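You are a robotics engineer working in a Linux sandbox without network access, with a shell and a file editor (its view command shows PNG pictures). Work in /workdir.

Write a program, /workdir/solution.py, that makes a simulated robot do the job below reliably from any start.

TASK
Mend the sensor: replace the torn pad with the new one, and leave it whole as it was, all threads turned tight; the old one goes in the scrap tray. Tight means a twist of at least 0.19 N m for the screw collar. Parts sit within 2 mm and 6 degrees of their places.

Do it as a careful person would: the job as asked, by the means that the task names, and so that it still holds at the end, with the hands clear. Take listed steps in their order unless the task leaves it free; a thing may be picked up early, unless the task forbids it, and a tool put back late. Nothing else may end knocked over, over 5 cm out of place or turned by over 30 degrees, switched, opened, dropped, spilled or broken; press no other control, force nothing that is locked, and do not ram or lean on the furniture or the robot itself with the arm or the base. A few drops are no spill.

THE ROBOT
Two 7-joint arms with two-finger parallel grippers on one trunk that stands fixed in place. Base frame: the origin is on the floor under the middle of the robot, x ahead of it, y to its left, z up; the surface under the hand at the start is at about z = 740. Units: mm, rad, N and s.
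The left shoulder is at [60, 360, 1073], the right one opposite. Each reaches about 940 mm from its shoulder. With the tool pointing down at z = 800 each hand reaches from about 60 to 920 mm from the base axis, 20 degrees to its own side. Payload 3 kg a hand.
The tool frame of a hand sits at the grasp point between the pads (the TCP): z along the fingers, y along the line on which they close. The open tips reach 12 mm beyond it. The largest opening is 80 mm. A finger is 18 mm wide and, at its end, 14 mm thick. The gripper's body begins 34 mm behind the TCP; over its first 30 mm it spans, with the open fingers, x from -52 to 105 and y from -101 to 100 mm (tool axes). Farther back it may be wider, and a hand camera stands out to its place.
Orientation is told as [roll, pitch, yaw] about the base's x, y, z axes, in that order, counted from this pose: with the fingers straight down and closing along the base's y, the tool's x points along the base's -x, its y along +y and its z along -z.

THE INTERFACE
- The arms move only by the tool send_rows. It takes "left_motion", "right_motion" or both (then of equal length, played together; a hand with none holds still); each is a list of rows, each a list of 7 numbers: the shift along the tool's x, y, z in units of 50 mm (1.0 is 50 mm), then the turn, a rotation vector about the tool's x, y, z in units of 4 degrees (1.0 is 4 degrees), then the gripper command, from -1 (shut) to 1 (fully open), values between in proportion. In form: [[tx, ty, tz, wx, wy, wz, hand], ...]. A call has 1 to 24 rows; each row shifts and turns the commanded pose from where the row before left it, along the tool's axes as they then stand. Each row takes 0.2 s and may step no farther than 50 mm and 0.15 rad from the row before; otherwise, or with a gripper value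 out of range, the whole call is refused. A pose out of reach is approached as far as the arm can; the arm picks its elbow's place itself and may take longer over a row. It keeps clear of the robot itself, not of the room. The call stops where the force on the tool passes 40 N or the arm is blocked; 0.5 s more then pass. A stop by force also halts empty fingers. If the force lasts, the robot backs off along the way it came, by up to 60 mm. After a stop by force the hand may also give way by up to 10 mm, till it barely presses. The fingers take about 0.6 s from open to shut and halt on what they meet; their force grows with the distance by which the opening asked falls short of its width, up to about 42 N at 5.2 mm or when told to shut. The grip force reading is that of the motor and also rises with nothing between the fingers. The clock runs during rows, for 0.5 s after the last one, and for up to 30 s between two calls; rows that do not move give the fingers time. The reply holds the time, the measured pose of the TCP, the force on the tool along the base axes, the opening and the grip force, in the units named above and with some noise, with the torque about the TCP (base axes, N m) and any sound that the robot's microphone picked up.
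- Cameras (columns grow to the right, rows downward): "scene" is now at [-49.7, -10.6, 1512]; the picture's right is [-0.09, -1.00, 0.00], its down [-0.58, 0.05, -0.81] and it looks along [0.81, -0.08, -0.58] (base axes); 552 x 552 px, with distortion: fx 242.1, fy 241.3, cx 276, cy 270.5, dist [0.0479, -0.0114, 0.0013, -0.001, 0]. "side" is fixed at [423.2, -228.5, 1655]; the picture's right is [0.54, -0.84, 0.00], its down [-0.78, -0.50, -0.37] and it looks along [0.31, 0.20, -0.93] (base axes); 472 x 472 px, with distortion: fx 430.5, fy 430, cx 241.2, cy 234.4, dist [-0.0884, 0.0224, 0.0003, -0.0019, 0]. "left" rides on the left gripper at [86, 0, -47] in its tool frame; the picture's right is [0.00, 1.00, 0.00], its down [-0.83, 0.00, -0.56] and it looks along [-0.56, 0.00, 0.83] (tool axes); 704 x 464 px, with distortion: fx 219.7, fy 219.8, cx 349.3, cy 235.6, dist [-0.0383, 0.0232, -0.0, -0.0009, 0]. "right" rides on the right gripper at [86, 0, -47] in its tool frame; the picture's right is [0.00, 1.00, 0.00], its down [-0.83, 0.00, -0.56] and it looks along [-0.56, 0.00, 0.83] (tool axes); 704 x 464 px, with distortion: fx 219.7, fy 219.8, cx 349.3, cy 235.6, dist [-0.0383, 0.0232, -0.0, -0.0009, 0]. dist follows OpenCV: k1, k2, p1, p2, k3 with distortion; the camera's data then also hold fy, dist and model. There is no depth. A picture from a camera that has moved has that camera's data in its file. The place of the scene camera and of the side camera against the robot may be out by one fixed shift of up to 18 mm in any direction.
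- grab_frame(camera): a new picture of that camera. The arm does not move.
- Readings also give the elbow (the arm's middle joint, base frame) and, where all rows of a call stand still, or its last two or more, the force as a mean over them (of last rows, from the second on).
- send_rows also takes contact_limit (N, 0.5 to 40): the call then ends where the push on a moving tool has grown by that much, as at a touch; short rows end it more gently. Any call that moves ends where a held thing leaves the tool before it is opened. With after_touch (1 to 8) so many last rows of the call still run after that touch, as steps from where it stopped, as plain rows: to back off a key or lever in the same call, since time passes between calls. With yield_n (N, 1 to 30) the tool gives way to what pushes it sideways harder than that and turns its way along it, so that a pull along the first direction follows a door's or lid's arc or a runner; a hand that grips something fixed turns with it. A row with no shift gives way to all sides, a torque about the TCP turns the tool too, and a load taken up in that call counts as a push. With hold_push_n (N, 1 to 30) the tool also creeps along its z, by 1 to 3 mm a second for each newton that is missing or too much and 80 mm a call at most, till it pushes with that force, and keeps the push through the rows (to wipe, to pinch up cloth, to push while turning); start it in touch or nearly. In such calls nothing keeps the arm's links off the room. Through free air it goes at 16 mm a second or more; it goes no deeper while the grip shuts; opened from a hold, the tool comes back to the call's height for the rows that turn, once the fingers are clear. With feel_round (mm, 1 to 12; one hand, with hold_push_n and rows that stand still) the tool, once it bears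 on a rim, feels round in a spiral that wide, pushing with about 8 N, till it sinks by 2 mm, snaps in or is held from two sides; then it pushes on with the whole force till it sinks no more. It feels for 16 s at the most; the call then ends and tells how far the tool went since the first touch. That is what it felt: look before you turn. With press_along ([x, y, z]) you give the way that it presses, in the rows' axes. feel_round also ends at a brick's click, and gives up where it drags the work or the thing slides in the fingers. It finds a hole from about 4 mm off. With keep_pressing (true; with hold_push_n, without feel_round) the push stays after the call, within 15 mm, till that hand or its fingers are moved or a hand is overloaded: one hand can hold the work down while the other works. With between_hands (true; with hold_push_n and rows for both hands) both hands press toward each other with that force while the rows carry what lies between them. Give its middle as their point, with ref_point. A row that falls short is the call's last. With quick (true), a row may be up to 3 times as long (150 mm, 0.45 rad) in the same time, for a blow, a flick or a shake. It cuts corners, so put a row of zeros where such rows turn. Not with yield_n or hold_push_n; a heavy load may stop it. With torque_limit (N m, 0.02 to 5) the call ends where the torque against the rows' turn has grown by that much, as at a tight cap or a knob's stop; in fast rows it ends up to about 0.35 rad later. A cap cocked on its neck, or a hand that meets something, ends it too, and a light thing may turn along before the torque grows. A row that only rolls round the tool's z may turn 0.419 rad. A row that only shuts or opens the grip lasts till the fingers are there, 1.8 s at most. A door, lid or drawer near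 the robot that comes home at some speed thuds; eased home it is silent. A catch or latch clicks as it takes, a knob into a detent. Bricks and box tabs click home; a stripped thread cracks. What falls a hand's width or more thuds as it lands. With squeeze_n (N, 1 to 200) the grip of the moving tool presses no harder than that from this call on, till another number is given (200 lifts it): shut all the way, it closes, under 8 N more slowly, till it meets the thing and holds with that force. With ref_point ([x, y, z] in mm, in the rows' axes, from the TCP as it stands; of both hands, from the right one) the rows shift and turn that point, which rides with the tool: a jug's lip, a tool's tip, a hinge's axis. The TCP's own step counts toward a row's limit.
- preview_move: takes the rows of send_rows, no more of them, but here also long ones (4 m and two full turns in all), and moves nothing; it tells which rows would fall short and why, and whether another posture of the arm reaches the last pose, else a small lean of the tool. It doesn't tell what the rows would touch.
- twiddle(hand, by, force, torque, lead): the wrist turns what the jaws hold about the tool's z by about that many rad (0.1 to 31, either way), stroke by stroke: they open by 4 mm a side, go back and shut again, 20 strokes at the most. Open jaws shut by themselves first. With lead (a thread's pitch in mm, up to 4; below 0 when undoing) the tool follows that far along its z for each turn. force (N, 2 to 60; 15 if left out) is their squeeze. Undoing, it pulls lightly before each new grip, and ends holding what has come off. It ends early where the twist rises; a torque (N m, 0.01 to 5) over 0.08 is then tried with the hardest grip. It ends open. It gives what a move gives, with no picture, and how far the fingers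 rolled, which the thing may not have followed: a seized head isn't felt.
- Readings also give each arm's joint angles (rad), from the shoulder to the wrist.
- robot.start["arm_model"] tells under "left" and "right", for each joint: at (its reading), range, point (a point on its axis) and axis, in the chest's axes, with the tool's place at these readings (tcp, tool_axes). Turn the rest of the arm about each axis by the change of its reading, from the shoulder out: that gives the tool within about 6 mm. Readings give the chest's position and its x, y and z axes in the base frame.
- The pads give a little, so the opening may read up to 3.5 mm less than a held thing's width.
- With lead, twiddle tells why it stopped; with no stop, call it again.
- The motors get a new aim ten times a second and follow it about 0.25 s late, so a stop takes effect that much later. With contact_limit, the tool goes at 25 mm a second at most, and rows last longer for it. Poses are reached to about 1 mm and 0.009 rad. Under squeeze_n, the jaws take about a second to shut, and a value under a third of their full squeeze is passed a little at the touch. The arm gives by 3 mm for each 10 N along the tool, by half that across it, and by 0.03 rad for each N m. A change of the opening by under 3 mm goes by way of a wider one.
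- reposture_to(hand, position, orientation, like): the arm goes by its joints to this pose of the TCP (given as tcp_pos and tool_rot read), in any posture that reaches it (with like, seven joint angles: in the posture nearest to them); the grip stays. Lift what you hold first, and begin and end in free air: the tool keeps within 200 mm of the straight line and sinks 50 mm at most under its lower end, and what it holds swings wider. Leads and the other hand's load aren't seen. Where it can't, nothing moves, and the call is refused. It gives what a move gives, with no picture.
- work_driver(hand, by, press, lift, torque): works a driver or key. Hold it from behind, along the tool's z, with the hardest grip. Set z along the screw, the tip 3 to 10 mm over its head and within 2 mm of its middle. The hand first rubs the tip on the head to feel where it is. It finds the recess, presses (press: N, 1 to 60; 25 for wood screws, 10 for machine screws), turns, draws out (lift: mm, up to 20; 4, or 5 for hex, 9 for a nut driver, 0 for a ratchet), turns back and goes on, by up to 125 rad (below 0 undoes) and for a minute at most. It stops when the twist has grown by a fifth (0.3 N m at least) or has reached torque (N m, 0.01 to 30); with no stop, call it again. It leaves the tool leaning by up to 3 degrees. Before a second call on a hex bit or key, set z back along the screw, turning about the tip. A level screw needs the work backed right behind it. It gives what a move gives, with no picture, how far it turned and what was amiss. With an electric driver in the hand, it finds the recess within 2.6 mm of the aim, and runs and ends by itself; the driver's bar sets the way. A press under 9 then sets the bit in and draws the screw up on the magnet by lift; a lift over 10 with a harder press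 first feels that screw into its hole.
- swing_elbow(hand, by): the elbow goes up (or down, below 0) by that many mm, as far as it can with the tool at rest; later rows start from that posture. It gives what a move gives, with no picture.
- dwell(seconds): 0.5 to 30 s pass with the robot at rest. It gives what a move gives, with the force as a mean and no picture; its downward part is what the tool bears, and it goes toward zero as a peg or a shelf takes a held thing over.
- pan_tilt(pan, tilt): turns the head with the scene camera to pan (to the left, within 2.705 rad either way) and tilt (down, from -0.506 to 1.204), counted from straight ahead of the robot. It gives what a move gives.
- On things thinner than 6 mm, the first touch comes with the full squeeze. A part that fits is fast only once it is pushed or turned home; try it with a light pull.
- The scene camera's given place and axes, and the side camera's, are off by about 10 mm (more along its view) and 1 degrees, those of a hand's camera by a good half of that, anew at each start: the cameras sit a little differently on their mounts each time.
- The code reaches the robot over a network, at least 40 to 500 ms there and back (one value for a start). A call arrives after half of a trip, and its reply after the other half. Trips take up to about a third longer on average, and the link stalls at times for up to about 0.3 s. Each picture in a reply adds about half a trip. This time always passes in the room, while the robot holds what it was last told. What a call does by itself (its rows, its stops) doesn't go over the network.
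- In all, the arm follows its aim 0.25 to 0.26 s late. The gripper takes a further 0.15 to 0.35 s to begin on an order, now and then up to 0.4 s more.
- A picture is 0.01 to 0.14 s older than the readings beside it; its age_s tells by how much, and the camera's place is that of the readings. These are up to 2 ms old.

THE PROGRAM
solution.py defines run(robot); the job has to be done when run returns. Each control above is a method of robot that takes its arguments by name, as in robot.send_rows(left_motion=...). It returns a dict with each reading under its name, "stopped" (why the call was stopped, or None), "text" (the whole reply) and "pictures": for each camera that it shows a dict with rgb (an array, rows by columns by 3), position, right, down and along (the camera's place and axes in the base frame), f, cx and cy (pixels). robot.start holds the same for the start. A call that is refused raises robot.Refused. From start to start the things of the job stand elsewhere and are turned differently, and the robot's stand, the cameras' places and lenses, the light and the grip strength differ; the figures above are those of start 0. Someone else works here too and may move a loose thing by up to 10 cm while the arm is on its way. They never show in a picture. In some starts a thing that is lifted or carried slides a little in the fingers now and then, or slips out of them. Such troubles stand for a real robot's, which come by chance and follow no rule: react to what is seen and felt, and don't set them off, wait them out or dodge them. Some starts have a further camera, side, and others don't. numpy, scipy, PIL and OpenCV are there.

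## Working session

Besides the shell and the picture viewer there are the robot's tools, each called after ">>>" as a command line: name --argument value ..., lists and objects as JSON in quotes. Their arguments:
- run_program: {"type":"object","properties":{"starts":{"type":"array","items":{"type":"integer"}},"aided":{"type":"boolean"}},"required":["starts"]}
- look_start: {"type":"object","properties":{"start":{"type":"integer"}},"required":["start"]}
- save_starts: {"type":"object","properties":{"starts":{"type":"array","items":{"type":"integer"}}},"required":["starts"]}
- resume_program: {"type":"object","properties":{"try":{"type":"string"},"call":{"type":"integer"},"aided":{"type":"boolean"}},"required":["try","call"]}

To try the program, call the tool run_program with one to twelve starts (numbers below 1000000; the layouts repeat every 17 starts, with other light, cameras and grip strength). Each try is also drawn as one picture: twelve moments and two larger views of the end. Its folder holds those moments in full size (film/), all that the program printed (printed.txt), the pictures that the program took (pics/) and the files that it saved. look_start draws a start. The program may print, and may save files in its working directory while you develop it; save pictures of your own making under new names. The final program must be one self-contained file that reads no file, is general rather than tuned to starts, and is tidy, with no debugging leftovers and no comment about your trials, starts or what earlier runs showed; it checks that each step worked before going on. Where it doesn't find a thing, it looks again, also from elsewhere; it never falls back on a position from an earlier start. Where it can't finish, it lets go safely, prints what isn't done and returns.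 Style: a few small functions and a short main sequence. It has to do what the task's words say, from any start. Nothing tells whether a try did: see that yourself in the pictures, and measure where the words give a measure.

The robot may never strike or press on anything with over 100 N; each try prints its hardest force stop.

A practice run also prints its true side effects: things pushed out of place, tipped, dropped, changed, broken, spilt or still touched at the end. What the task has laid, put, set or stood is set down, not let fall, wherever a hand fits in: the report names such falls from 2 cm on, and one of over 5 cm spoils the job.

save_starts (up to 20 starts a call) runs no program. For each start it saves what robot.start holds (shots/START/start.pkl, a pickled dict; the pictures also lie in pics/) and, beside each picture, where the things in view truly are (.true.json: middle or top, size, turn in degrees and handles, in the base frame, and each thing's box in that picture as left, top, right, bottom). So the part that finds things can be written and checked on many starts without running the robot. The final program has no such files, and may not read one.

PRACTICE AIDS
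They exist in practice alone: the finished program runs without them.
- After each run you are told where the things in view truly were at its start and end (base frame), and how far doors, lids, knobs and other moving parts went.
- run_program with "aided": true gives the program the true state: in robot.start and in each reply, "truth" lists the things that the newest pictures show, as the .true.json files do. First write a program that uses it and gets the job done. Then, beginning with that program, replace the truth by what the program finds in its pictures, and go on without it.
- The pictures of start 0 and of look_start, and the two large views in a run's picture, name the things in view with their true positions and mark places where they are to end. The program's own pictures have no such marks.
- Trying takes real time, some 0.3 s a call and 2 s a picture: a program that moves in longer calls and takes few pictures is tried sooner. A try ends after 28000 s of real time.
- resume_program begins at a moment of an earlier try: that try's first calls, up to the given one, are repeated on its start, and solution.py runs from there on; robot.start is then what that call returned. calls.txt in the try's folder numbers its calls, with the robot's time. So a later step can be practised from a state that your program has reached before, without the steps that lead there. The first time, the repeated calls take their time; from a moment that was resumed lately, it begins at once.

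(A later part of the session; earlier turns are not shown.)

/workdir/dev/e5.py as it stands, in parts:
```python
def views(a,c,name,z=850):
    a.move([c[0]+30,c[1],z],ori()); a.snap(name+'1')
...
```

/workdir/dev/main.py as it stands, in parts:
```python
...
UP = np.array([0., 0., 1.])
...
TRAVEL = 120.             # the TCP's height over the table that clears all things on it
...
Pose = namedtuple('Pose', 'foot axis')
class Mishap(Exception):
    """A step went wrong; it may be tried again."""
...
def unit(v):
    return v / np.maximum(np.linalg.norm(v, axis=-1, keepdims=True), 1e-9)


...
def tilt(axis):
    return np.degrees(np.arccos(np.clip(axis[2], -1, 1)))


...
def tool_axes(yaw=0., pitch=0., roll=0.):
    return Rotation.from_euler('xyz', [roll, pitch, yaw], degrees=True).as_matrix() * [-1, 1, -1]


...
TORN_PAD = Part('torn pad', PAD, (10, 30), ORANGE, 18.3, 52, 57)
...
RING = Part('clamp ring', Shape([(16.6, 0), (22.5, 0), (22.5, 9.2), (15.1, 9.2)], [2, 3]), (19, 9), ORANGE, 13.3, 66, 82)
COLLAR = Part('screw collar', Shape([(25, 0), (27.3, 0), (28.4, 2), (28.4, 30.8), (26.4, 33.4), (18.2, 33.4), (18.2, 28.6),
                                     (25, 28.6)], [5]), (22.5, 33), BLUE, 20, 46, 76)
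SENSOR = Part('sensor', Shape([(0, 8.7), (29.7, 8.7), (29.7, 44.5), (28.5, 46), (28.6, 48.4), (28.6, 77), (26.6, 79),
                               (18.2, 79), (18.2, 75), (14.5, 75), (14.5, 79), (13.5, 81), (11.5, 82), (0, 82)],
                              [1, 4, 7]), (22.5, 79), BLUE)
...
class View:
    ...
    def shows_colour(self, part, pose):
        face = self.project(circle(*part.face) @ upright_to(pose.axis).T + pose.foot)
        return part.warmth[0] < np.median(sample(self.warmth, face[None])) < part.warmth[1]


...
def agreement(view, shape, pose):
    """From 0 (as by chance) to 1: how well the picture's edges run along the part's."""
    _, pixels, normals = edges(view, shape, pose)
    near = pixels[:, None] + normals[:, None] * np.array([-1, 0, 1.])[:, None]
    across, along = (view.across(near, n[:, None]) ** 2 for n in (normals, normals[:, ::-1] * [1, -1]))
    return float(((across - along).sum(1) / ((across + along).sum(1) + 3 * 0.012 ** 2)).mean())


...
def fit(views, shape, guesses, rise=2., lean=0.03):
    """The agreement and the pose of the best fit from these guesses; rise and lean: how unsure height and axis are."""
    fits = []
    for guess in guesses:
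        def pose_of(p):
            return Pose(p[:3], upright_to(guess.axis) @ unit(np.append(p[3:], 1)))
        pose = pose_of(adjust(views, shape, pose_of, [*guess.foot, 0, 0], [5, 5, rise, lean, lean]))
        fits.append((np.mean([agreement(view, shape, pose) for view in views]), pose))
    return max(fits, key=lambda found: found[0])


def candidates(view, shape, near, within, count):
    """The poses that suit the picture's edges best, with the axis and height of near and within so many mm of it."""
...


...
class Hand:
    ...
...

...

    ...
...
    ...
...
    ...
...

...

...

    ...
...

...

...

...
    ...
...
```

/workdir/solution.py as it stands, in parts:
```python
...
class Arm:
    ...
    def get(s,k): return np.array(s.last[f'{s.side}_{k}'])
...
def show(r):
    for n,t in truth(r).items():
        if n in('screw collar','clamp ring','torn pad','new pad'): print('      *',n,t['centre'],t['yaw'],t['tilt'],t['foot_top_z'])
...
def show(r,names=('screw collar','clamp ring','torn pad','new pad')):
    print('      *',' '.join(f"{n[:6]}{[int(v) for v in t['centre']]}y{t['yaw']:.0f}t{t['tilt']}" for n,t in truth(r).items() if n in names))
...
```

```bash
    xx, yy, xy = (cv2.GaussianBlur((a * b).sum(2), (0, 0), 0.8) for a, b in ((gx, gx), (gy, gy), (gx, gy)))
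    grain = np.dstack([xx - yy, 2 * xy]) / (xx + yy + 0.015 ** 2)[..., None]
    rows, cols = xx.shape
    tile, rim = 20, 200
    padded = np.pad(grain, ((rim, rim), (rim, rim), (0, 0)))
    windows = np.lib.stride_tricks.sliding_window_view(padded, (tile, tile), (0, 1))
    scores = np.zeros((rows + tile, cols + tile), np.float32)
    for v in range(0, rows, tile):
        for u in range(0, cols, tile):
            foot = view.on_plane((u + tile / 2, v + tile / 2), near.foot[2])
            scale = np.linalg.norm(foot - view.eye) / view.f[0]
            if apart(foot, near.foot) > within + tile * scale or scale > 2.8:
                continue
            _, pixels, n = edges(view, shape, Pose(foot, near.axis), max(2., 2 * scale))
            corner = np.clip(np.round(pixels - tile / 2).astype(int) + rim, 0, [cols + rim, rows + rim])
            wanted = np.stack([n[:, 0] ** 2 - n[:, 1] ** 2, 2 * n[:, 0] * n[:, 1]], 1) / len(n)
            scores[v:v + tile, u:u + tile] = np.tensordot(wanted, windows[corner[:, 1], corner[:, 0]], 2)
    peaks = np.argwhere((scores == ndimage.maximum_filter(scores, 7)) & (scores > 0.1))
    peaks = sorted(peaks, key=lambda p: -scores[tuple(p)])
    return [Pose(view.on_plane(p[::-1], near.foot[2]), near.axis) for p in peaks[:count]]


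def spot(view, part, near, within, rise=2.):
    """The part's pose if the picture shows it within so many mm of near, else None."""
    fits = [fit([view], part.shape, [guess], rise) for guess in candidates(view, part.shape, near, within, 8)]
    fits = [(score, pose) for score, pose in fits if score > 0.65 and view.shows_colour(part, pose)]
    return max(fits, key=lambda found: found[0])[1] if fits else None


def fit_mount(views, part, near):
    """The camera's mount and the part's foot, from several views of the part as it stands at the height of near."""
    seen = []
    for view in views:
        view.set_mount(np.zeros(6))
        guesses = [guess for rise in (-8, 0, 8) for guess in candidates(view, part.shape, Pose(near + rise * UP, UP), 30, 1)]
        if not guesses:
            raise Mishap(f'the {part.name} was lost from sight')
        seen.append((fit([view], part.shape, guesses, 8, 1e-4)[1].foot - view.eye) @ view.axes)

    def pose_of(p):
        for view in views:
            view.set_mount(p[2:])
        return Pose(np.append(p[:2], near[2]), UP)

    def misses(p):
        foot = pose_of(p).foot
        return np.concatenate([(foot - view.eye) @ view.axes - at for view, at in zip(views, seen)] + [p[2:] / spread[2:]])

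    spread = np.array([10, 10, 5, 5, 5, 0.01, 0.01, 0.01])
    start = optimize.least_squares(misses, np.append(near[:2], np.zeros(6)), x_scale=spread).x
    p = adjust(views, part.shape, pose_of, start, spread, (3, 2, 1.5, 1.5))
    pose = pose_of(p)
    if min(agreement(view, part.shape, pose) for view in views) < 0.65:
        raise Mishap(f'the views of the {part.name} do not agree')
    return p[2:], pose.foot


def table_grid(middle, half, step):
    steps = np.arange(-half, half + 1, step)
    return middle + np.stack([*np.meshgrid(steps, steps, indexing='ij'), np.zeros((len(steps),) * 2)], 2)


def spot_tray(view, near):
    """The middle of the red tray's floor, or None; near lies on the table. Its plan is red at both foot and rim."""
    grid = table_grid(near, 500, 2.)
    red = np.logical_and(*(sample(view.redness, view.project(grid + z * UP)) > 0.55 for z in (2, TRAY_RIM - 2)))
    red = cv2.morphologyEx(red.astype(np.uint8), cv2.MORPH_CLOSE, np.ones((7, 7), np.uint8))
    for contour in cv2.findContours(red, cv2.RETR_EXTERNAL, cv2.CHAIN_APPROX_SIMPLE)[0]:
        (col, row), size, _ = cv2.minAreaRect(contour)
        if np.abs(2 * np.sort(size) - TRAY_SIZE).max() < 22:
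            return grid[round(row), round(col)] + TRAY_FLOOR * UP
    return None


def free_room(view, grid):
    """For each point of a grid on the table, how far the nearest edge or unseen place is."""
    steep = np.sqrt(sum((slope ** 2).sum(2) for slope in view.slope))
    cluttered = sample(cv2.dilate(steep, np.ones((2, 2))), view.project(grid), outside=1.) > 0.04
    return ndimage.distance_transform_edt(np.pad(~cluttered, 1))[1:-1, 1:-1] * apart(grid[0, 0], grid[0, 1])


# The robot

class Hand:
    """One arm with its gripper and camera."""

    def __init__(self, robot, side):
        self.robot, self.side = robot, side
        self.shoulder = np.array([60., 360. if side == 'left' else -360.])
        self.mount, self.calibrated = np.zeros(6), False
        self.opening = 80.
        self.note(robot.start)

    def note(self, reply):
        self.at = np.array(reply[f'{self.side}_tcp_pos'], float)
        self.axes = tool_axes(*np.degrees(reply[f'{self.side}_tool_rot'])[::-1])
        self.width, self.twist = reply[f'{self.side}_grip_width'], reply[f'{self.side}_wrist_torque'][2]

    def reaches(self, point, spare=0.):
        return apart(point, self.shoulder) < REACH - spare

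    def look(self):
        return View(self.robot.grab_frame(camera=self.side)['pictures'][self.side], self.mount)

    def send(self, steps, **limits):
        """Plays steps (a shift in mm and a turn in rad, along the tool's axes); tells whether none was stopped."""
        rows = [[*map(float, np.divide(shift, 50)), *map(float, np.degrees(turn) / 4), self.opening / 40 - 1]
                for shift, turn in steps]
        for first in range(0, len(rows), 24):
            reply = self.robot.send_rows(**{f'{self.side}_motion': rows[first:first + 24]}, **limits)
            self.note(reply)
            if reply['stopped']:
                return False
        return True

    def glide(self, point, axes=None, step=40., **limits):
        """Goes straight to a pose; tells whether it was not stopped."""
        shift = point - self.at
        turn = np.zeros(3) if axes is None else Rotation.from_matrix(self.axes.T @ axes).as_rotvec()
        count = int(max(np.linalg.norm(shift) / step, np.linalg.norm(turn) / 0.14)) + 1
        return self.send([(shift / count @ self.axes @ turned(turn * k / count), turn / count) for k in range(count)], **limits)

    def go(self, point, axes=None, within=6., step=40.):
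        """Goes to a pose through free air, and corrects what is left over."""
        for _ in range(3):
            if not self.glide(point, axes, step):
                raise Mishap(f'the {self.side} arm was stopped on its way')
            if np.linalg.norm(self.at - point) < within:
                return
        if np.linalg.norm(self.at - point) > 6:
            raise Mishap(f'the {self.side} arm fell short of its aim')

    def feel(self, rise, step=1.5):
        """Moves up or down gently; tells whether it met something."""
        return not self.glide(self.at + rise * UP, step=step, contact_limit=4)

    def jaws(self, opening, squeeze=25):
        self.opening = opening
        self.send([(np.zeros(3), np.zeros(3))], squeeze_n=squeeze)

    def roll(self, degrees, step, pitch=0., **limits):
        """Turns clockwise about the tool's axis, following a thread of that pitch; tells whether it was not stopped."""
        count = int(np.ceil(abs(degrees) / step))
        return self.send([(UP * pitch * degrees / 360 / count, UP * np.radians(degrees) / count)] * count, **limits)

    def yaw(self):
        return np.degrees(np.arctan2(-self.axes[1, 0], -self.axes[0, 0]))

    def travel(self, point, axes, lowest, within=6.):
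        """Goes to a pose by a way that stays at or over the height lowest till it is over the pose."""
        if self.at[2] < lowest - 6 and apart(self.at, point) > 8:
            self.go(np.append(self.at[:2], lowest), step=25)
        if point[2] < lowest - 6 and apart(self.at, point) > 8:
            self.go(np.append(point[:2], lowest), axes)
        self.go(point, axes, within)


class Bench:
    """The work on the sensor, with what is known of where things are."""

    def __init__(self, robot):
        self.hands = [Hand(robot, 'right'), Hand(robot, 'left')]
        self.hand = self.hands[0]
        self.table, self.sensor = TABLE_GUESS, None
        self.poses = {}
        self.held = None

    def over(self, point, height):
        return np.append(point[:2], self.table + height)

    def seat(self, part):
        return self.over(self.sensor, part.seat)

    def travel(self, point, axes=tool_axes(), within=6.):
        self.hand.travel(point, axes, self.table + TRAVEL, within)

    def park(self, hand):
        hand.travel(self.over(hand.shoulder * [1, 1.15] + [370, 0], 320), tool_axes(), self.table + TRAVEL)

    def use(self, hand):
        """Makes this hand the working one, with the other out of its way."""
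        if hand is not self.hand:
            self.park(self.hand)
            self.hand = hand

    def look_over(self, point, height):
        """A picture from that height in which the point lies well in view, taken from as near as the hand gets."""
        way = point[:2] - [0.2 * height, 0] - self.hand.shoulder
        self.travel(self.over(self.hand.shoulder + unit(way) * min(np.linalg.norm(way), REACH - 0.15 * height), height))
        return self.hand.look()

    def views_around(self, point):
        """Pictures of the table from over the point, then from places round it."""
        for shift, height in [((0, 0), 260), ((-90, -120), 260), ((-90, 120), 260), ((0, 200), 300), ((0, -200), 300),
                              ((-180, 0), 240), ((60, 0), 300)]:
            yield self.look_over(point[:2] + shift, height)

    def calibrate(self, part, foot):
        """Finds how the working hand's camera sits, from views round a standing part; returns the part's foot."""
        hand, low = self.hand, part.shape.height + 28
        near = spot(self.look_over(foot + [50, 0, 0], low + 70), part, Pose(foot, UP), 130, rise=8)
        if near is None:
            raise Mishap(f'the {part.name} was lost from sight')
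        views = [hand.look()]
        for yaw in (75, 0, -70):
            self.travel(self.over(near.foot, low), tool_axes(yaw))
            views.append(hand.look())
        hand.mount, foot = fit_mount(views, part, self.over(near.foot, 0))
        if part is SENSOR:
            self.feel_table(foot)
            hand.mount, foot = fit_mount(views, part, self.over(foot, 0))
        hand.calibrated = True
        return foot

    def feel_table(self, foot):
        """Finds the table's height by touching the collar's top with the fingertips."""
        hand, top = self.hand, SENSOR.face[1] + TIPS
        hand.jaws(42)
        hand.go(self.over(foot, top + 12), tool_axes(), within=1)
        if not hand.feel(-26, step=1):
            raise Mishap('the fingers did not meet the collar')
        self.table = hand.at[2] - top
        hand.go(self.over(foot, top + 12))

    def find_sensor(self):
        self.park(self.hands[1])
        for view in self.views_around(np.array([620., -80.])):
            pose = spot(view, SENSOR, Pose(self.over(self.hand.at, 0), UP), 500, rise=8)
            if pose is not None:
                if not self.hand.reaches(pose.foot):
                    self.use(self.hands[1])
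                self.sensor = self.calibrate(SENSOR, self.over(pose.foot, 0))
                self.hands.sort(key=lambda hand: hand is not self.hand)
                self.poses = {part.name: Pose(self.seat(part), UP) for part in (COLLAR, RING, TORN_PAD)}
                return
        raise Mishap('the sensor was not found')

    def find_tray(self):
        for view in self.views_around(self.sensor + [-30, 100, 0]):
            middle = spot_tray(view, self.sensor)
            if middle is not None:
                return middle
        raise Mishap('the scrap tray was not found')

    def find_free_place(self, hands):
        """A clear place on the table, on the near side of the sensor, that these hands reach."""
        grid = table_grid(self.sensor - [100, 0, 0], 300, 2.)
        for view in self.views_around(self.sensor - [110, 0, 0]):
            room = free_room(view, grid)
            for pose in self.poses.values():
                room = np.minimum(room, apart(grid, pose.foot) - 30)
            away = grid - self.sensor
            allowed = ((away[..., 0] < -100) | (np.abs(away[..., 1]) > 150)) & (away[..., 0] < 0) & (room > 55)
            allowed &= np.all([hand.reaches(grid, 40) for hand in hands], 0)
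            if allowed.any():
                worth = np.minimum(room, 75) - 0.15 * apart(grid, self.sensor)
                return grid[allowed][worth[allowed].argmax()]
        raise Mishap('there is no free place on the table')

    def find(self, part):
        """Looks for a part where it was last, then all over the table."""
        rise = 2 if self.hand.calibrated else 8
        last = self.poses.get(part.name)
        if last is not None:
            pose = spot(self.look_over(last.foot + [40, 0, 0], TRAVEL), part, last, 30, rise)
            if pose is not None:
                self.poses[part.name] = pose
                return pose
        near = Pose(self.over(self.sensor if last is None else last.foot, 0), UP)
        for view in self.views_around(near.foot - [40, 0, 0]):
            pose = spot(view, part, near, 450, rise)
            if pose is not None:
                pose = spot(self.look_over(pose.foot + [40, 0, 0], TRAVEL + 20), part, pose, 130, rise)
            if pose is not None:
                self.poses[part.name] = pose
                return pose
        raise Mishap(f'the {part.name} was not found')

    def approach(self, point, attempt):
        """Tool axes with which the gripper's body clears the sensor when the TCP is at point."""
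        stack = [part for part in (COLLAR, RING, TORN_PAD, NEW_PAD)
                 if part.name in self.poses and apart(self.poses[part.name].foot, self.sensor) < 15]
        rims = np.vstack([circle(30, 46), circle(23, 57)] + [circle(p.shape.radius, p.seat + p.shape.height) for p in stack])
        choices = sorted(((yaw, pitch) for yaw in range(-60, 91, 15) for pitch in (0, -8, -16, 8)),
                         key=lambda c: abs(c[0] - (0, 45, -45, 90)[attempt % 4]) + 6 * abs(c[1]))
        for axes in (tool_axes(*choice) for choice in choices):
            x, y, z = ((rims + self.sensor - point) @ axes).T
            if not ((x > -56) & (x < 109) & (np.abs(y) < 105) & (z < -32)).any():
                return axes
        raise Mishap('the gripper does not fit beside the sensor')

    def grasp(self, part, attempt):
        """Takes hold of a part that was just found, looking again on the way down."""
        hand, pose = self.hand, self.poses[part.name]
        axes = self.approach(pose.foot + part.grip * UP, attempt)
        grip = part.grip + 9 * abs(axes[2, 0])
        hand.jaws(min(80., 2 * part.shape.radius + 22))
        self.travel(pose.foot + (part.shape.height + TIPS + 8) * UP, axes)
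        for height in (part.shape.height + TIPS + 4, grip):
            score, seen = fit([hand.look()], part.shape, [pose], rise=0.5)
            if score < 0.6 or apart(seen.foot, pose.foot) > 6:
                raise Mishap(f'the {part.name} is no longer where it was seen')
            pose = seen
            aim = pose.foot + height * UP
            if not hand.glide(aim, axes, step=3, contact_limit=4) and hand.at[2] > aim[2] + 2:
                raise Mishap(f'the fingers met something on the way to the {part.name}')
        if np.linalg.norm(hand.at - aim) > 0.7:
            hand.go(aim, axes, within=0.7)
        self.close_on(part, pose)

    def close_on(self, part, pose):
        self.hand.jaws(0)
        self.held = part
        self.check_grip()
        foot, axis = (pose.foot - self.hand.at) @ self.hand.axes, pose.axis @ self.hand.axes
        self.hold = Pose(foot * [1, 0, 1], axis)

    def check_grip(self):
        if abs(self.hand.width - 2 * self.held.shape.radius) > 3.5:
            raise Mishap(f'the {self.held.name} is not rightly between the fingers')

    def held_pose(self):
        return Pose(self.hand.at + self.hand.axes @ self.hold.foot, self.hand.axes @ self.hold.axis)

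    def look_at_hold(self):
        """Measures how the held part now sits in the fingers."""
        hand, (foot, axis) = self.hand, self.held_pose()
        self.check_grip()
        pivot = hand.at + 8 * hand.axes[:, 2]
        guesses = [Pose(pivot + swing @ (foot - pivot) + hand.axes @ slide, swing @ axis)
                   for swing in (turned(hand.axes[:, 1] * angle) for angle in (0, -0.2, 0.2))
                   for slide in ([0, 0, 0], [0, 0, 3], [3, 0, 0], [-3, 0, 0])]
        score, pose = fit([hand.look()], self.held.shape, guesses, lean=0.05)
        if score < 0.5:
            raise Mishap(f'the {self.held.name} has shifted in the fingers')
        self.hold = Pose((pose.foot - hand.at) @ hand.axes, pose.axis @ hand.axes)

    def carry(self, foot, yaw=0., within=6.):
        """Takes the held part, upright, to where its foot is at that point."""
        axes = upright_to(tool_axes(yaw) @ self.hold.axis).T @ tool_axes(yaw)
        self.travel(foot - axes @ self.hold.foot, axes, within)

    def lift(self):
        hand = self.hand
        if hand.feel(self.held.entry - self.held.seat + 4, step=3):
            raise Mishap(f'the {self.held.name} did not come away')
        hand.go(self.over(hand.at, TRAVEL), step=20)
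        self.look_at_hold()

    def lower(self, goal, clearance, yaw=0., within=2.):
        """Lowers the held part onto goal, from that clearance on by touch; returns the height by which it stays above."""
        self.carry(goal + (clearance + 12) * UP, yaw)
        self.look_at_hold()
        self.carry(goal + (clearance + 4) * UP, yaw, within)
        if not self.hand.feel(-clearance - 12):
            raise Mishap(f'the {self.held.name} met nothing to stand on')
        self.check_grip()
        return self.held_pose().foot[2] - goal[2]

    def release(self):
        hand, part = self.hand, self.held
        self.poses[part.name], self.held = Pose(self.held_pose().foot, UP), None
        hand.jaws(min(80., hand.width + 16))
        hand.go(self.over(hand.at, TRAVEL), step=20)

    def let_go(self):
        """After a mishap: sets down what is still held, opens the fingers and rises."""
        hand = self.hand
        hand.send([(np.zeros(3), np.zeros(3))] * 2)
        if self.held is not None:
            if hand.width > 5:
                hand.feel(self.table + TIPS - 3 - hand.at[2], step=3)
            self.poses[self.held.name], self.held = Pose(self.held_pose().foot, UP), None
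        hand.jaws(min(80., max(hand.width + 16, 60.)))
        hand.glide(np.append(hand.at[:2], max(hand.at[2], self.table + TRAVEL)), step=20)

    def seated(self, part):
        """Whether two pictures show the part in its place in the sensor."""
        views = []
        for shift in (45, 0):
            self.travel(self.over(self.sensor + [0, 0, 0] + shift * unit(self.sensor - self.over(self.hand.shoulder, 0)) * 0, 105 + shift), tool_axes(shift))
            views.append(self.hand.look())
        score, pose = fit(views, part.shape, [Pose(self.seat(part) + rise * UP, UP) for rise in (0, 4)])
        if score < 0.6 or not views[0].shows_colour(part, pose):
            return False
        self.poses[part.name] = pose
        return apart(pose.foot, self.sensor) < 1.8 and abs(pose.foot[2] - self.seat(part)[2]) < 1.5 and tilt(pose.axis) < 4

    def grip_collar(self, yaw):
        """Takes a new hold of the collar on the sensor, with the hand turned to that yaw."""
        hand, point = self.hand, self.seat(COLLAR) + (COLLAR.grip + 2) * UP
        self.held = None
        hand.jaws(74)
        if hand.at[2] > point[2] + 10:
            self.travel(point + 30 * UP, tool_axes(yaw), within=1.5)
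            if hand.feel(-30, step=4):
                raise Mishap('the fingers met something on the way to the collar')
        elif not hand.roll(hand.yaw() - yaw, 20):
            raise Mishap('the hand was stopped while turning back')
        hand.go(point, tool_axes(yaw), within=1)
        self.close_on(COLLAR, Pose(self.seat(COLLAR) + 4.5 * UP, UP))

    def unscrew(self):
        """Undoes the collar stroke by stroke, till it follows a light pull."""
        for _ in range(16):
            self.grip_collar(STROKE[0])
            if not self.hand.roll(STROKE[0] - STROKE[1], 20, PITCH):
                raise Mishap('the collar would not turn')
            if not self.hand.feel(7):
                return
        raise Mishap('the collar did not come off')

    def tighten(self):
        """Turns the held collar down till it bears, then on in small steps till it is tight."""
        hand = self.hand
        for _ in range(14):
            if not hand.roll(hand.yaw() - STROKE[0], 10, PITCH, torque_limit=0.15):
                break
            self.grip_collar(STROKE[1])
        self.grip_collar(30)
        for _ in range(40):
            hand.roll(1.5, 1.5, PITCH)
            if hand.twist > TIGHT:
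                return
        raise Mishap('the collar did not come tight')

    def pick(self, part, attempt):
        """Finds a part, with a hand that reaches it, and lifts it."""
        pose = self.find(part)
        if not self.hand.reaches(pose.foot, -15):
            self.use(min(self.hands, key=lambda hand: apart(pose.foot, hand.shoulder)))
            pose = self.find(part)
        if not self.hand.calibrated:
            self.poses[part.name] = Pose(self.calibrate(part, self.over(pose.foot, 0)), UP)
        if part is COLLAR and apart(pose.foot, self.sensor) < 4 and pose.foot[2] < self.seat(part)[2] + 6:
            self.unscrew()
        else:
            self.grasp(part, attempt)
        self.lift()

    def set_aside(self, part, attempt, hands=None):
        place = self.find_free_place(hands or [self.hand])
        self.pick(part, attempt)
        if self.lower(place, 2) > 3:
            raise Mishap(f'the {part.name} met something on the table')
        self.release()

    def hand_on(self, part, hand, attempt):
        """Sees to it that this hand can take the part from where it is, and makes it the working one."""
        pose = self.poses.get(part.name) or self.find(part)
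        if not hand.reaches(pose.foot, -15) or (not hand.calibrated and apart(pose.foot, self.sensor) < 60):
            self.set_aside(part, attempt, self.hands)
        self.use(hand)

    def scrap(self, part, attempt):
        tray = self.find_tray()
        self.hand_on(part, next((hand for hand in self.hands if hand.reaches(tray)), self.hands[1]), attempt)
        self.pick(part, attempt)
        for _ in range(3):
            seen = spot_tray(self.look_over(tray + [32, 0, 0], 160), self.sensor)
            tray, before = self.find_tray() if seen is None else seen, tray
            if apart(tray, before) < 20:
                break
        if self.lower(tray, 2) > 3:
            raise Mishap(f'the {part.name} did not reach the floor of the tray')
        self.release()
        pose = self.find(part)
        tray = spot_tray(self.look_over(pose.foot + [32, 0, 0], 160), self.sensor)
        if tray is None or apart(pose.foot, tray) > 45:
            raise Mishap(f'the {part.name} is not seen in the tray')

    def put_on(self, part, attempt):
        self.hand_on(part, self.hands[0], attempt)
        self.pick(part, attempt)
        play = 6.5 if part is COLLAR else 2
        for _ in range(4):
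            if self.lower(self.seat(part), part.entry - part.seat, STROKE[1] if part is COLLAR else 0, 0.6) < play:
                break
        if part is COLLAR:
            self.tighten()
        self.release()
        if not self.seated(part):
            raise Mishap(f'the {part.name} does not sit in its place')

    def persist(self, step, *what):
        """Tries a step till it has worked, a few times at most."""
        for attempt in range(5):
            try:
                return step(*what, attempt) if what else step()
            except Mishap as mishap:
                print(f'Trouble: {mishap}.')
                self.let_go()
        raise Mishap('it went wrong too often')


def run(robot):
    bench = Bench(robot)
    steps = [('find the sensor', bench.find_sensor),
             ('take off the collar', bench.set_aside, COLLAR),
             ('take off the ring', bench.set_aside, RING),
             ('put the torn pad in the tray', bench.scrap, TORN_PAD),
             ('fit the new pad', bench.put_on, NEW_PAD),
             ('fit the ring', bench.put_on, RING),
             ('screw the collar tight', bench.put_on, COLLAR)]
    try:
        while steps:
            bench.persist(*steps[0][1:])
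            steps.pop(0)
        bench.park(bench.hand)
    except (Mishap, robot.Refused) as trouble:
        print(f'Gave up: {trouble}.')
        bench.let_go()
    print('Not done: ' + ', '.join(step[0] for step in steps) + '.' if steps else 'The sensor is mended.')
E
cat > dev/t6.py <<'E'
import sys; sys.path.insert(0,'/workdir/dev')
from main import *; from tools import *
import time
M=pickle.load(open('dev/mounts.pkl','rb')); ims=[]
for run in M:
    if run.startswith('002'): continue
    p,rep=load(run,'v0'); T=tr(rep); v=View(p,np.zeros(6)); t=time.time()
    near=Pose(np.array([620,-80,740.]),UP)
    s=spot(v,SENSOR,near,500,8); t1=time.time()-t
    v.set_mount(M[run][2:]); t=time.time()
    F=[fit([v],PAD,[g]) for g in candidates(v,PAD,near,450,8)]; t2=time.time()-t
    n=np.array(T['new pad']['centre'])
    tray=spot_tray(v,np.array([*M[run][:2],740]))
    print(run,np.round(s.foot-[*M[run][:2],740]),'%.1f %.1f'%(t1,t2),[(round(sc,2),int(apart(q.foot,n)),int(v.shows_colour(NEW_PAD,q))) for sc,q in F][:6],None if tray is None else np.round(tray[:2]-T['scrap tray']['centre'][:2]))
    v2=View(load(run,'n0')[0],M[run][2:]); F=[fit([v2],PAD,[g]) for g in candidates(v2,PAD,Pose(n-15*UP,UP),130,8)]
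    print('      close',[(round(sc,2),np.round(q.foot-n+15*UP,1).tolist() if apart(q.foot,n)<5 else int(apart(q.foot,n)),int(v2.shows_colour(NEW_PAD,q))) for sc,q in F][:4])
    grid=table_grid(np.array([*M[run][:2],740])-[100,0,0],300,2.); room=free_room(v,grid)
    im=sample(v.rgb,v.project(grid)); im[room==0]=(0,255,0); im[room>55,2]=255
    ims.append(im[::-1,::-1].astype(np.uint8))
sheet(ims,6,'free.png')
E
python3 dev/t6.py
```

```text
011_start1 [  6.   4. -14.] 1.0 0.6 [(np.float64(0.82), 175, 0), (np.float64(0.85), 359, 1), (np.float64(0.76), 0, 1), (np.float64(0.53), 436, 0), (np.float64(0.51), 383, 1), (np.float64(0.39), 493, 1)] [-0.  2.]
      close [(np.float64(0.81), [-0.1, 0.5, 0.4], 1), (np.float64(0.36), 123, 1), (np.float64(0.43), 124, 1), (np.float64(0.38), 110, 1)]
011_start2 [6. 7. 0.] 0.9 0.6 [(np.float64(0.81), 204, 0), (np.float64(0.72), 1, 1), (np.float64(0.63), 223, 1), (np.float64(0.58), 285, 1), (np.float64(0.46), 274, 0), (np.float64(0.43), 159, 1)] [2. 3.]
      close [(np.float64(0.88), [-0.5, -0.4, 1.1], 1), (np.float64(0.4), 152, 1), (np.float64(0.36), 132, 1), (np.float64(0.32), 145, 1)]
011_start3 [-5.  3. -6.] 1.0 0.6 [(np.float64(0.84), 389, 1), (np.float64(0.82), 191, 0), (np.float64(0.75), 1, 1), (np.float64(0.6), 378, 1), (np.float64(0.48), 414, 0), (np.float64(0.46), 361, 1)] [-2.  3.]
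      close [(np.float64(0.82), [-0.4, 0.1, 0.1], 1), (np.float64(0.47), 131, 1), (np.float64(0.45), 134, 1), (np.float64(0.39), 99, 1)]
011_start4 [  2.   8. -15.] 0.9 0.5 [(np.float64(0.84), 285, 1), (np.float64(0.82), 150, 0), (np.float64(0.78), 2, 1), (np.float64(0.49), 293, 1), (np.float64(0.49), 350, 1), (np.float64(0.47), 122, 1)] [-1.  9.]
      close [(np.float64(0.86), [0.5, -0.5, -0.1], 1), (np.float64(0.46), 79, 1), (np.float64(0.4), 147, 0), (np.float64(0.39), 108, 1)]
011_start5 [5. 2. 3.] 0.8 0.5 [(np.float64(0.86), 361, 1), (np.float64(0.81), 352, 0), (np.float64(0.82), 1, 1), (np.float64(0.53), 503, 0), (np.float64(0.51), 565, 1), (np.float64(0.5), 457, 1)] [-1.  2.]
      close [(np.float64(0.83), [-0.8, 0.2, 0.3], 1), (np.float64(0.35), 120, 1), (np.float64(0.22), 143, 1), (np.float64(0.21), 153, 1)]
011_start6 [  5.   1. -10.] 0.9 0.6 [(np.float64(0.82), 85, 0), (np.float64(0.82), 212, 1), (np.float64(0.68), 1, 1), (np.float64(0.58), 281, 1), (np.float64(0.52), 257, 0), (np.float64(0.44), 315, 1)] [-0.  3.]
      close [(np.float64(0.8), [1.3, -0.7, 0.1], 1), (np.float64(0.64), 113, 0), (np.float64(0.66), 117, 0), (np.float64(0.59), 108, 0)]
011_start7 [  1.   2. -11.] 1.2 0.8 [(np.float64(0.84), 141, 0), (np.float64(0.73), 249, 1), (np.float64(0.63), 227, 1), (np.float64(0.54), 7, 1), (np.float64(0.48), 249, 0), (np.float64(0.46), 144, 1)] [-2.  3.]
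      close [(np.float64(0.8), [-0.8, -0.6, 1.1], 1), (np.float64(0.38), 96, 1), (np.float64(0.4), 91, 1), (np.float64(0.33), 130, 1)]
011_start9 [-5.  3. -4.] 1.3 0.8 [(np.float64(0.86), 1, 1), (np.float64(0.83), 202, 0), (np.float64(0.85), 323, 1), (np.float64(0.55), 426, 1), (np.float64(0.51), 405, 0), (np.float64(0.47), 460, 1)] [-1.  1.]
      close [(np.float64(0.83), [-0.1, -0.4, 0.9], 1), (np.float64(0.36), 100, 1), (np.float64(0.38), 133, 1), (np.float64(0.34), 132, 1)]
011_start12 [ 2.  7. -7.] 1.1 0.5 [(np.float64(0.84), 216, 1), (np.float64(0.81), 139, 0), (np.float64(0.78), 0, 1), (np.float64(0.73), 401, 0), (np.float64(0.59), 270, 1), (np.float64(0.49), 252, 0)] [ 1. 13.]
      close [(np.float64(0.81), [0.5, -0.5, 1.1], 1), (np.float64(0.38), 96, 1), (np.float64(0.35), 83, 1), (np.float64(0.38), 146, 1)]Traceback (most recent call last):
  File "/workdir/dev/t6.py", line 14, in <module>
    print(run,np.round(s.foot-[*M[run][:2],740]),'%.1f %.1f'%(t1,t2),[(round(sc,2),int(apart(q.foot,n)),int(v.shows_colour(NEW_PAD,q))) for sc,q in F][:6],None if tray is None else np.round(tray[:2]-T['scrap tray']['centre'][:2]))
                                                                                                                                                                                                       ~^^^^^^^^^^^^^^
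KeyError: 'scrap tray'
```

View /workdir/pics/free.png

```text
The path /workdir/pics/free.png does not exist. Please provide a valid path.
```

```bash
cd /workdir && python3 - <<'E'
s=open('dev/main.py').read()
def rep(a,b):
    global s
    assert s.count(a)==1,(s.count(a),a); s=s.replace(a,b)
rep("fits.append((np.mean([agreement(view, shape, pose) for view in views]), pose))","fits.append((min(agreement(view, shape, pose) for view in views), pose))")
rep('''def spot(view, part, near, within, rise=2.):
    """The part's pose if the picture shows it within so many mm of near, else None."""
    fits = [fit([view], part.shape, [guess], rise) for guess in candidates(view, part.shape, near, within, 8)]
    fits = [(score, pose) for score, pose in fits if score > 0.65 and view.shows_colour(part, pose)]
''','''def spot(views, part, near, within, rise=2.):
    """The part's pose if all the pictures show it within so many mm of near, else None."""
    fits = [fit(views, part.shape, [guess], rise) for guess in candidates(views[0], part.shape, near, within, 8)]
    fits = [(score, pose) for score, pose in fits if score > 0.6 and views[0].shows_colour(part, pose)]
''')
rep("near = spot(self.look_over(foot + [50, 0, 0], low + 70), part, Pose(foot, UP), 130, rise=8)","near = spot([self.look_over(foot + [50, 0, 0], low + 70)], part, Pose(foot, UP), 30, rise=8)")
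rep('''        for shift, height in [((0, 0), 260), ((-90, -120), 260), ((-90, 120), 260), ((0, 200), 300), ((0, -200), 300),
                              ((-180, 0), 240), ((60, 0), 300)]:
            yield self.look_over(point[:2] + shift, height)
''','''        for shift in [(0, 0), (50, -130), (-110, -130), (-110, 110), (50, 130), (-60, -280), (-60, 260)]:
            yield self.look_over(point[:2] + shift, height)

    def search(self, part, point, height):
        """Looks all round a point for a standing part. A second picture from the side tells it from a printed one."""
        hand = self.hand
        for view in self.views_around(point, height):
            hand.go(hand.at + [0, np.copysign(80, hand.shoulder[1] - hand.at[1]), 0])
            pose = spot([view, hand.look()], part, Pose(self.over(point, 0), UP), 500, 2 if hand.calibrated else 8)
            if pose is not None:
                return pose
        raise Mishap(f'the {part.name} was not found')
''')
rep("def views_around(self, point):","def views_around(self, point, height=260.):")
rep('''        for view in self.views_around(np.array([620., -80.])):
            pose = spot(view, SENSOR, Pose(self.over(self.hand.at, 0), UP), 500, rise=8)
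            if pose is not None:
                if not self.hand.reaches(pose.foot):
                    self.use(self.hands[1])
                self.sensor = self.calibrate(SENSOR, self.over(pose.foot, 0))
                self.hands.sort(key=lambda hand: hand is not self.hand)
                self.poses = {part.name: Pose(self.seat(part), UP) for part in (COLLAR, RING, TORN_PAD)}
                return
        raise Mishap('the sensor was not found')
''','''        foot = self.search(SENSOR, np.array([650., 0.]), 300).foot
        if not self.hand.reaches(foot, -10):
            self.hands.reverse()
            self.use(self.hands[0])
        self.sensor = self.calibrate(SENSOR, self.over(foot, 0))
        self.poses = {part.name: Pose(self.seat(part), UP) for part in (COLLAR, RING, TORN_PAD)}
''')
a=s.index("        rise = 2 if self.hand.calibrated else 8\n"); b=s.index("    def approach(")
s=s[:a]+'''        def look_closely(near):
            view = self.look_over(near.foot + [40, 0, 0], TRAVEL)
            return spot([view], part, near, 25, 2 if self.hand.calibrated else 8)

        last = self.poses.get(part.name)
        pose = last and look_closely(last)
        pose = pose or look_closely(self.search(part, last.foot if last else self.sensor - [0, 60, 0], 220))
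        if pose is None:
            raise Mishap(f'the {part.name} is no longer where it was seen')
        self.poses[part.name] = pose
        return pose

'''+s[b:]
rep('''        for shift in (45, 0):
            self.travel(self.over(self.sensor + [0, 0, 0] + shift * unit(self.sensor - self.over(self.hand.shoulder, 0)) * 0, 105 + shift), tool_axes(shift))
''','''        for yaw in (70, -20):
            self.travel(self.over(self.sensor, TRAVEL), tool_axes(yaw))
''')
open('dev/main.py','w').write(s)
E
cat > dev/debug.py <<'E'


# ---------------- development logging (not part of the final program)
import builtins, time, pickle, traceback, sys as _sys
_log = open('log.txt', 'w', buffering=1)
_state = dict(n=0, truth={}, last='', t=0)
def _say(*a): builtins.print(*a, file=_log)
def print(*a):
    builtins.print(*a); _say('!!!', *a)
def _r(v, d=1): return np.round(np.asarray(v, float), d).tolist()
def _stack():
    f = _sys._getframe(2); names = []
    while f:
        if f.f_code.co_filename == _stack.__code__.co_filename and not f.f_code.co_name.startswith(('_', '<')) and f.f_code.co_name not in ('run', 'persist', 'send', 'glide', 'travel'):
            names.append(f.f_code.co_name)
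        f = f.f_back
    return '>'.join(names[::-1])
class _Spy:
    def __init__(s, robot): s._robot = robot; s.start = robot.start; s.Refused = robot.Refused
    def __getattr__(s, name):
        def _call(**kw):
            r = getattr(s._robot, name)(**kw); _state['n'] += 1
            side = 'left' if 'left_motion' in kw or kw.get('camera') == 'left' or kw.get('hand') == 'left' else 'right'
            if name == 'grab_frame':
                _say(f"{_state['n']:3d} PIC {_stack()}")
            elif f'{side}_tcp_pos' in r:
                extra = [x for x in r['text'].split('\n') if not x.startswith(('left_', 'right_', 'chest', 'head pan', 'time_s', 'right joints', 'left joints', 'done'))]
                _say(f"{_state['n']:3d} {r['time_s']:.0f}s {_stack()} {side[0].upper()}{_r(r[side+'_tcp_pos'])} r{_r(np.degrees(r[side+'_tool_rot']))} F{_r(r[side+'_wrist_force'],0)} T{r[side+'_wrist_torque'][2]} w{r[side+'_grip_width']}", ('>> ' + ' | '.join(extra)) if extra else '')
            if r.get('truth'):
                ch = []
                for t in r['truth']:
                    if 'centre' not in t: continue
                    v = ([int(x) for x in t['centre']], t.get('tilt'))
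                    if _state['truth'].get(t['name']) != v: ch.append(f"{t['name']}{v[0]}t{v[1]}")
                    _state['truth'][t['name']] = v
                if ch: _say('        *', ' '.join(ch))
                if name == 'grab_frame': pickle.dump(r['truth'], open(f"truth_{_state['n']:03d}.pkl", 'wb'))
            return r
        return _call
def _trace(owner, name, show):
    f = getattr(owner, name) if owner else globals()[name]
    def _g(*a, **k):
        r = f(*a, **k); _say('     =', name, show(r, *a)); return r
    if owner: setattr(owner, name, _g)
    else: globals()[name] = _g
def _p(p): return None if p is None else f'{_r(p.foot)} tilt {tilt(p.axis):.1f}'
_fit = fit
def fit(*a, **k):
    r = _fit(*a, **k)
    if r[0] > 0.5 or _sys._getframe(1).f_code.co_name not in ('<listcomp>', 'spot'): _say(f'     = fit {r[0]:.2f}', _p(r[1]))
    return r
_trace(None, 'spot', lambda r, *a: f'{a[1].name} {_p(r)}')
_trace(None, 'spot_tray', lambda r, *a: None if r is None else _r(r))
_trace(None, 'fit_mount', lambda r, *a: f'{_r(r[0], 5)} {_r(r[1], 2)}')
_trace(Bench, 'feel_table', lambda r, b, *a: b.table)
_trace(Bench, 'find_free_place', lambda r, *a: _r(r))
_trace(Bench, 'look_at_hold', lambda r, b, *a: f'{_r(b.hold.foot)} {_r(np.degrees(b.hold.axis[:2]))}')
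_trace(Bench, 'lower', lambda r, *a: round(r, 1))
_run = run
def run(robot):
    try: _run(_Spy(robot))
    except Exception:
        _say(traceback.format_exc()); raise
E
sed -i "s/s=spot(v,SENSOR/s=spot([v],SENSOR/; s/None if tray is None else/None if tray is None or 'scrap tray' not in T else/" dev/t6.py; python3 dev/t6.py | tail -6; cat dev/main.py dev/debug.py > solution.py
```

```text
011_start13 [-2.  2. -0.] 1.1 0.8 [(0.83, 201, 0), (0.81, 170, 1), (0.74, 0, 1), (0.58, 268, 1), (0.47, 226, 0), (0.44, 185, 1)] None
      close [(0.84, [0.2, 0.0, 1.1], 1), (0.65, 171, 1), (0.38, 137, 1), (0.4, 142, 1)]
011_start14 [-0.  5.  1.] 1.0 0.7 [(0.82, 278, 0), (0.83, 274, 1), (0.7, 2, 1), (0.57, 460, 1), (0.49, 396, 0), (0.47, 204, 1)] [1. 3.]
      close [(0.84, [0.3, 0.4, 0.9], 1), (0.4, 125, 1), (0.42, 121, 1), (0.29, 132, 1)]
011_start15 [ -5. -12.  -8.] 1.2 0.8 [(0.83, 129, 0), (0.82, 414, 1), (0.75, 0, 1), (0.6, 450, 0), (0.53, 390, 1), (0.57, 399, 1)] [2. 3.]
      close [(0.85, [-0.1, 0.4, 0.8], 1), (0.37, 165, 1), (0.42, 67, 1), (0.37, 85, 1)]
```

View /workdir/pics/free.png

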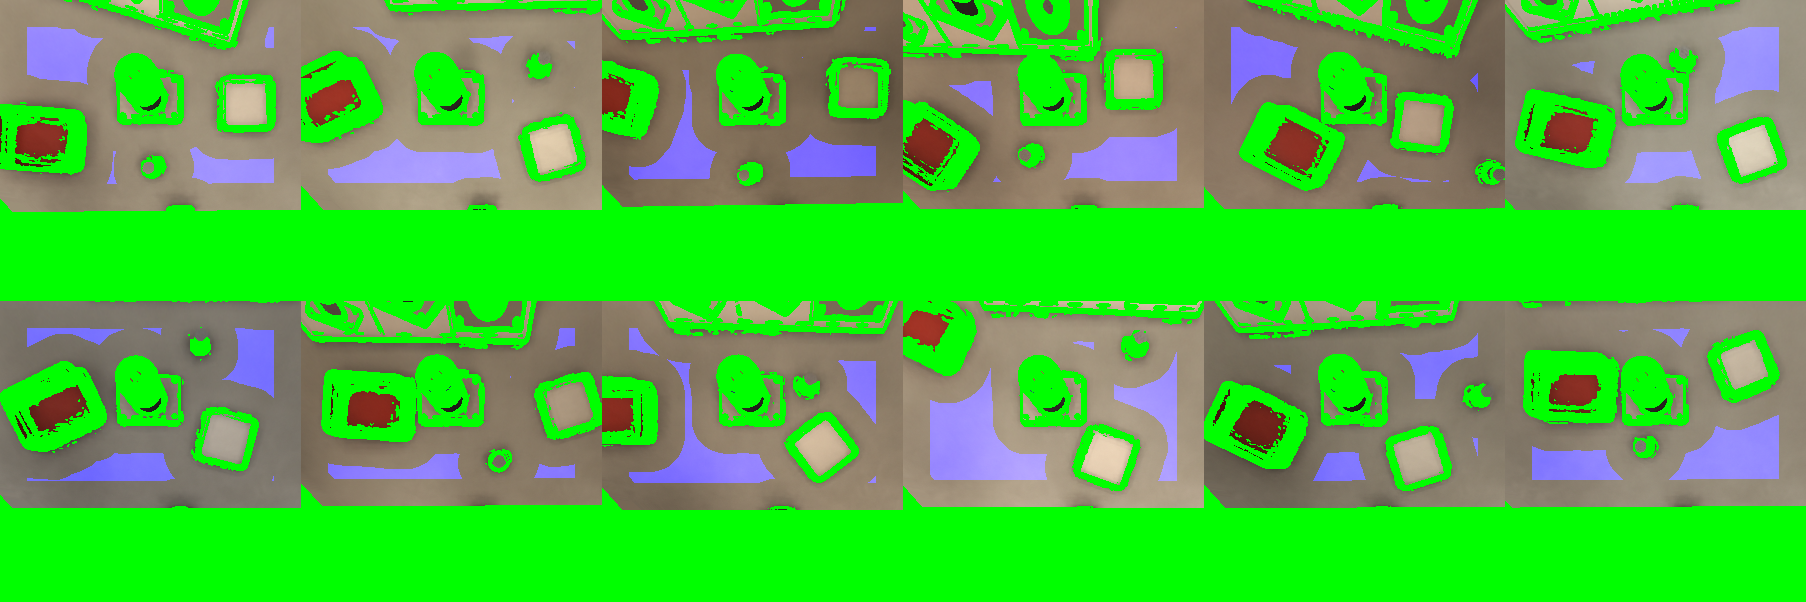

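>>> run_program --starts '[0,6]' --aided true

```text
start 0: the program ran to its end; ended at 420 s after 221 calls; force stops 3, the hardest at 40 N; side effects: none; picture: runs/013_start0/film.png
truly, at the start (base frame, mm): new pad middle [783.0, -282.0, 755.0], turned 145.0 degrees; clamp ring middle [720.0, -150.0, 810.0], turned -90.0 degrees; screw collar middle [720.0, -150.0, 802.0], turned -90.0 degrees; torn pad middle [720.0, -150.0, 807.0], turned -90.0 degrees; scrap top [698.0, 128.0, 744.0], turned -62.0 degrees; spares dish middle [592.0, -343.0, 747.0], turned -81.0 degrees; cradle bracket middle [480.0, -210.0, 760.0], turned 91.0 degrees; scrap tray middle [698.0, 128.0, 754.0], turned -62.0 degrees
truly, at the end (base frame, mm): new pad middle [783.0, -282.0, 755.0], turned 145.0 degrees; clamp ring middle [720.0, -150.0, 810.0], turned -90.0 degrees; screw collar middle [720.0, -150.0, 807.0], turned -82.0 degrees; torn pad middle [720.0, -150.0, 807.0], turned -90.0 degrees; scrap top [698.0, 128.0, 744.0], turned -62.0 degrees; scrap tray middle [698.0, 128.0, 754.0], turned -62.0 degrees; cradle bracket middle [480.0, -210.0, 760.0], turned 91.0 degrees; touch sensor leaflet middle [934.0, -184.0, 873.0], turned -89.0 degrees; spares dish middle [592.0, -343.0, 747.0], turned -81.0 degrees
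Trouble: the collar would not turn.
Trouble: the collar would not turn.
Trouble: the collar would not turn.
Trouble: the screw collar did not come away.
Trouble: the screw collar was not found.
Gave up: it went wrong too often.
Not done: take off the collar, take off the ring, put the torn pad in the tray, fit the new pad, fit the ring, screw the collar tight.

start 6: the program ran to its end; ended at 461 s after 327 calls; force stops 0; side effects: none; picture: runs/013_start6/film.png
truly, at the start (base frame, mm): new pad middle [791.0, -60.0, 755.0], turned -16.0 degrees; clamp ring middle [720.0, 0.0, 810.0], turned -90.0 degrees; screw collar middle [720.0, 0.0, 802.0], turned -90.0 degrees; torn pad middle [720.0, 0.0, 807.0], turned -90.0 degrees; scrap top [655.0, 165.0, 744.0], turned -104.0 degrees; scrap tray middle [655.0, 165.0, 754.0], turned -104.0 degrees; spares dish middle [615.0, -193.0, 747.0], turned -70.0 degrees; cradle bracket middle [480.0, -60.0, 760.0], turned 91.0 degrees; touch sensor leaflet middle [975.0, 54.0, 873.0], turned -80.0 degrees
truly, at the end (base frame, mm): new pad middle [720.0, 0.0, 807.0], turned 29.0 degrees; clamp ring middle [720.0, 1.0, 810.0], turned -93.0 degrees; screw collar middle [720.0, 0.0, 802.0], turned -45.0 degrees; torn pad middle [657.0, 165.0, 759.0], turned -91.0 degrees; scrap top [655.0, 165.0, 744.0], turned -104.0 degrees; spares dish middle [615.0, -193.0, 747.0], turned -70.0 degrees
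Trouble: the right arm fell short of its aim.
Trouble: the right arm fell short of its aim.
The sensor is mended.
```

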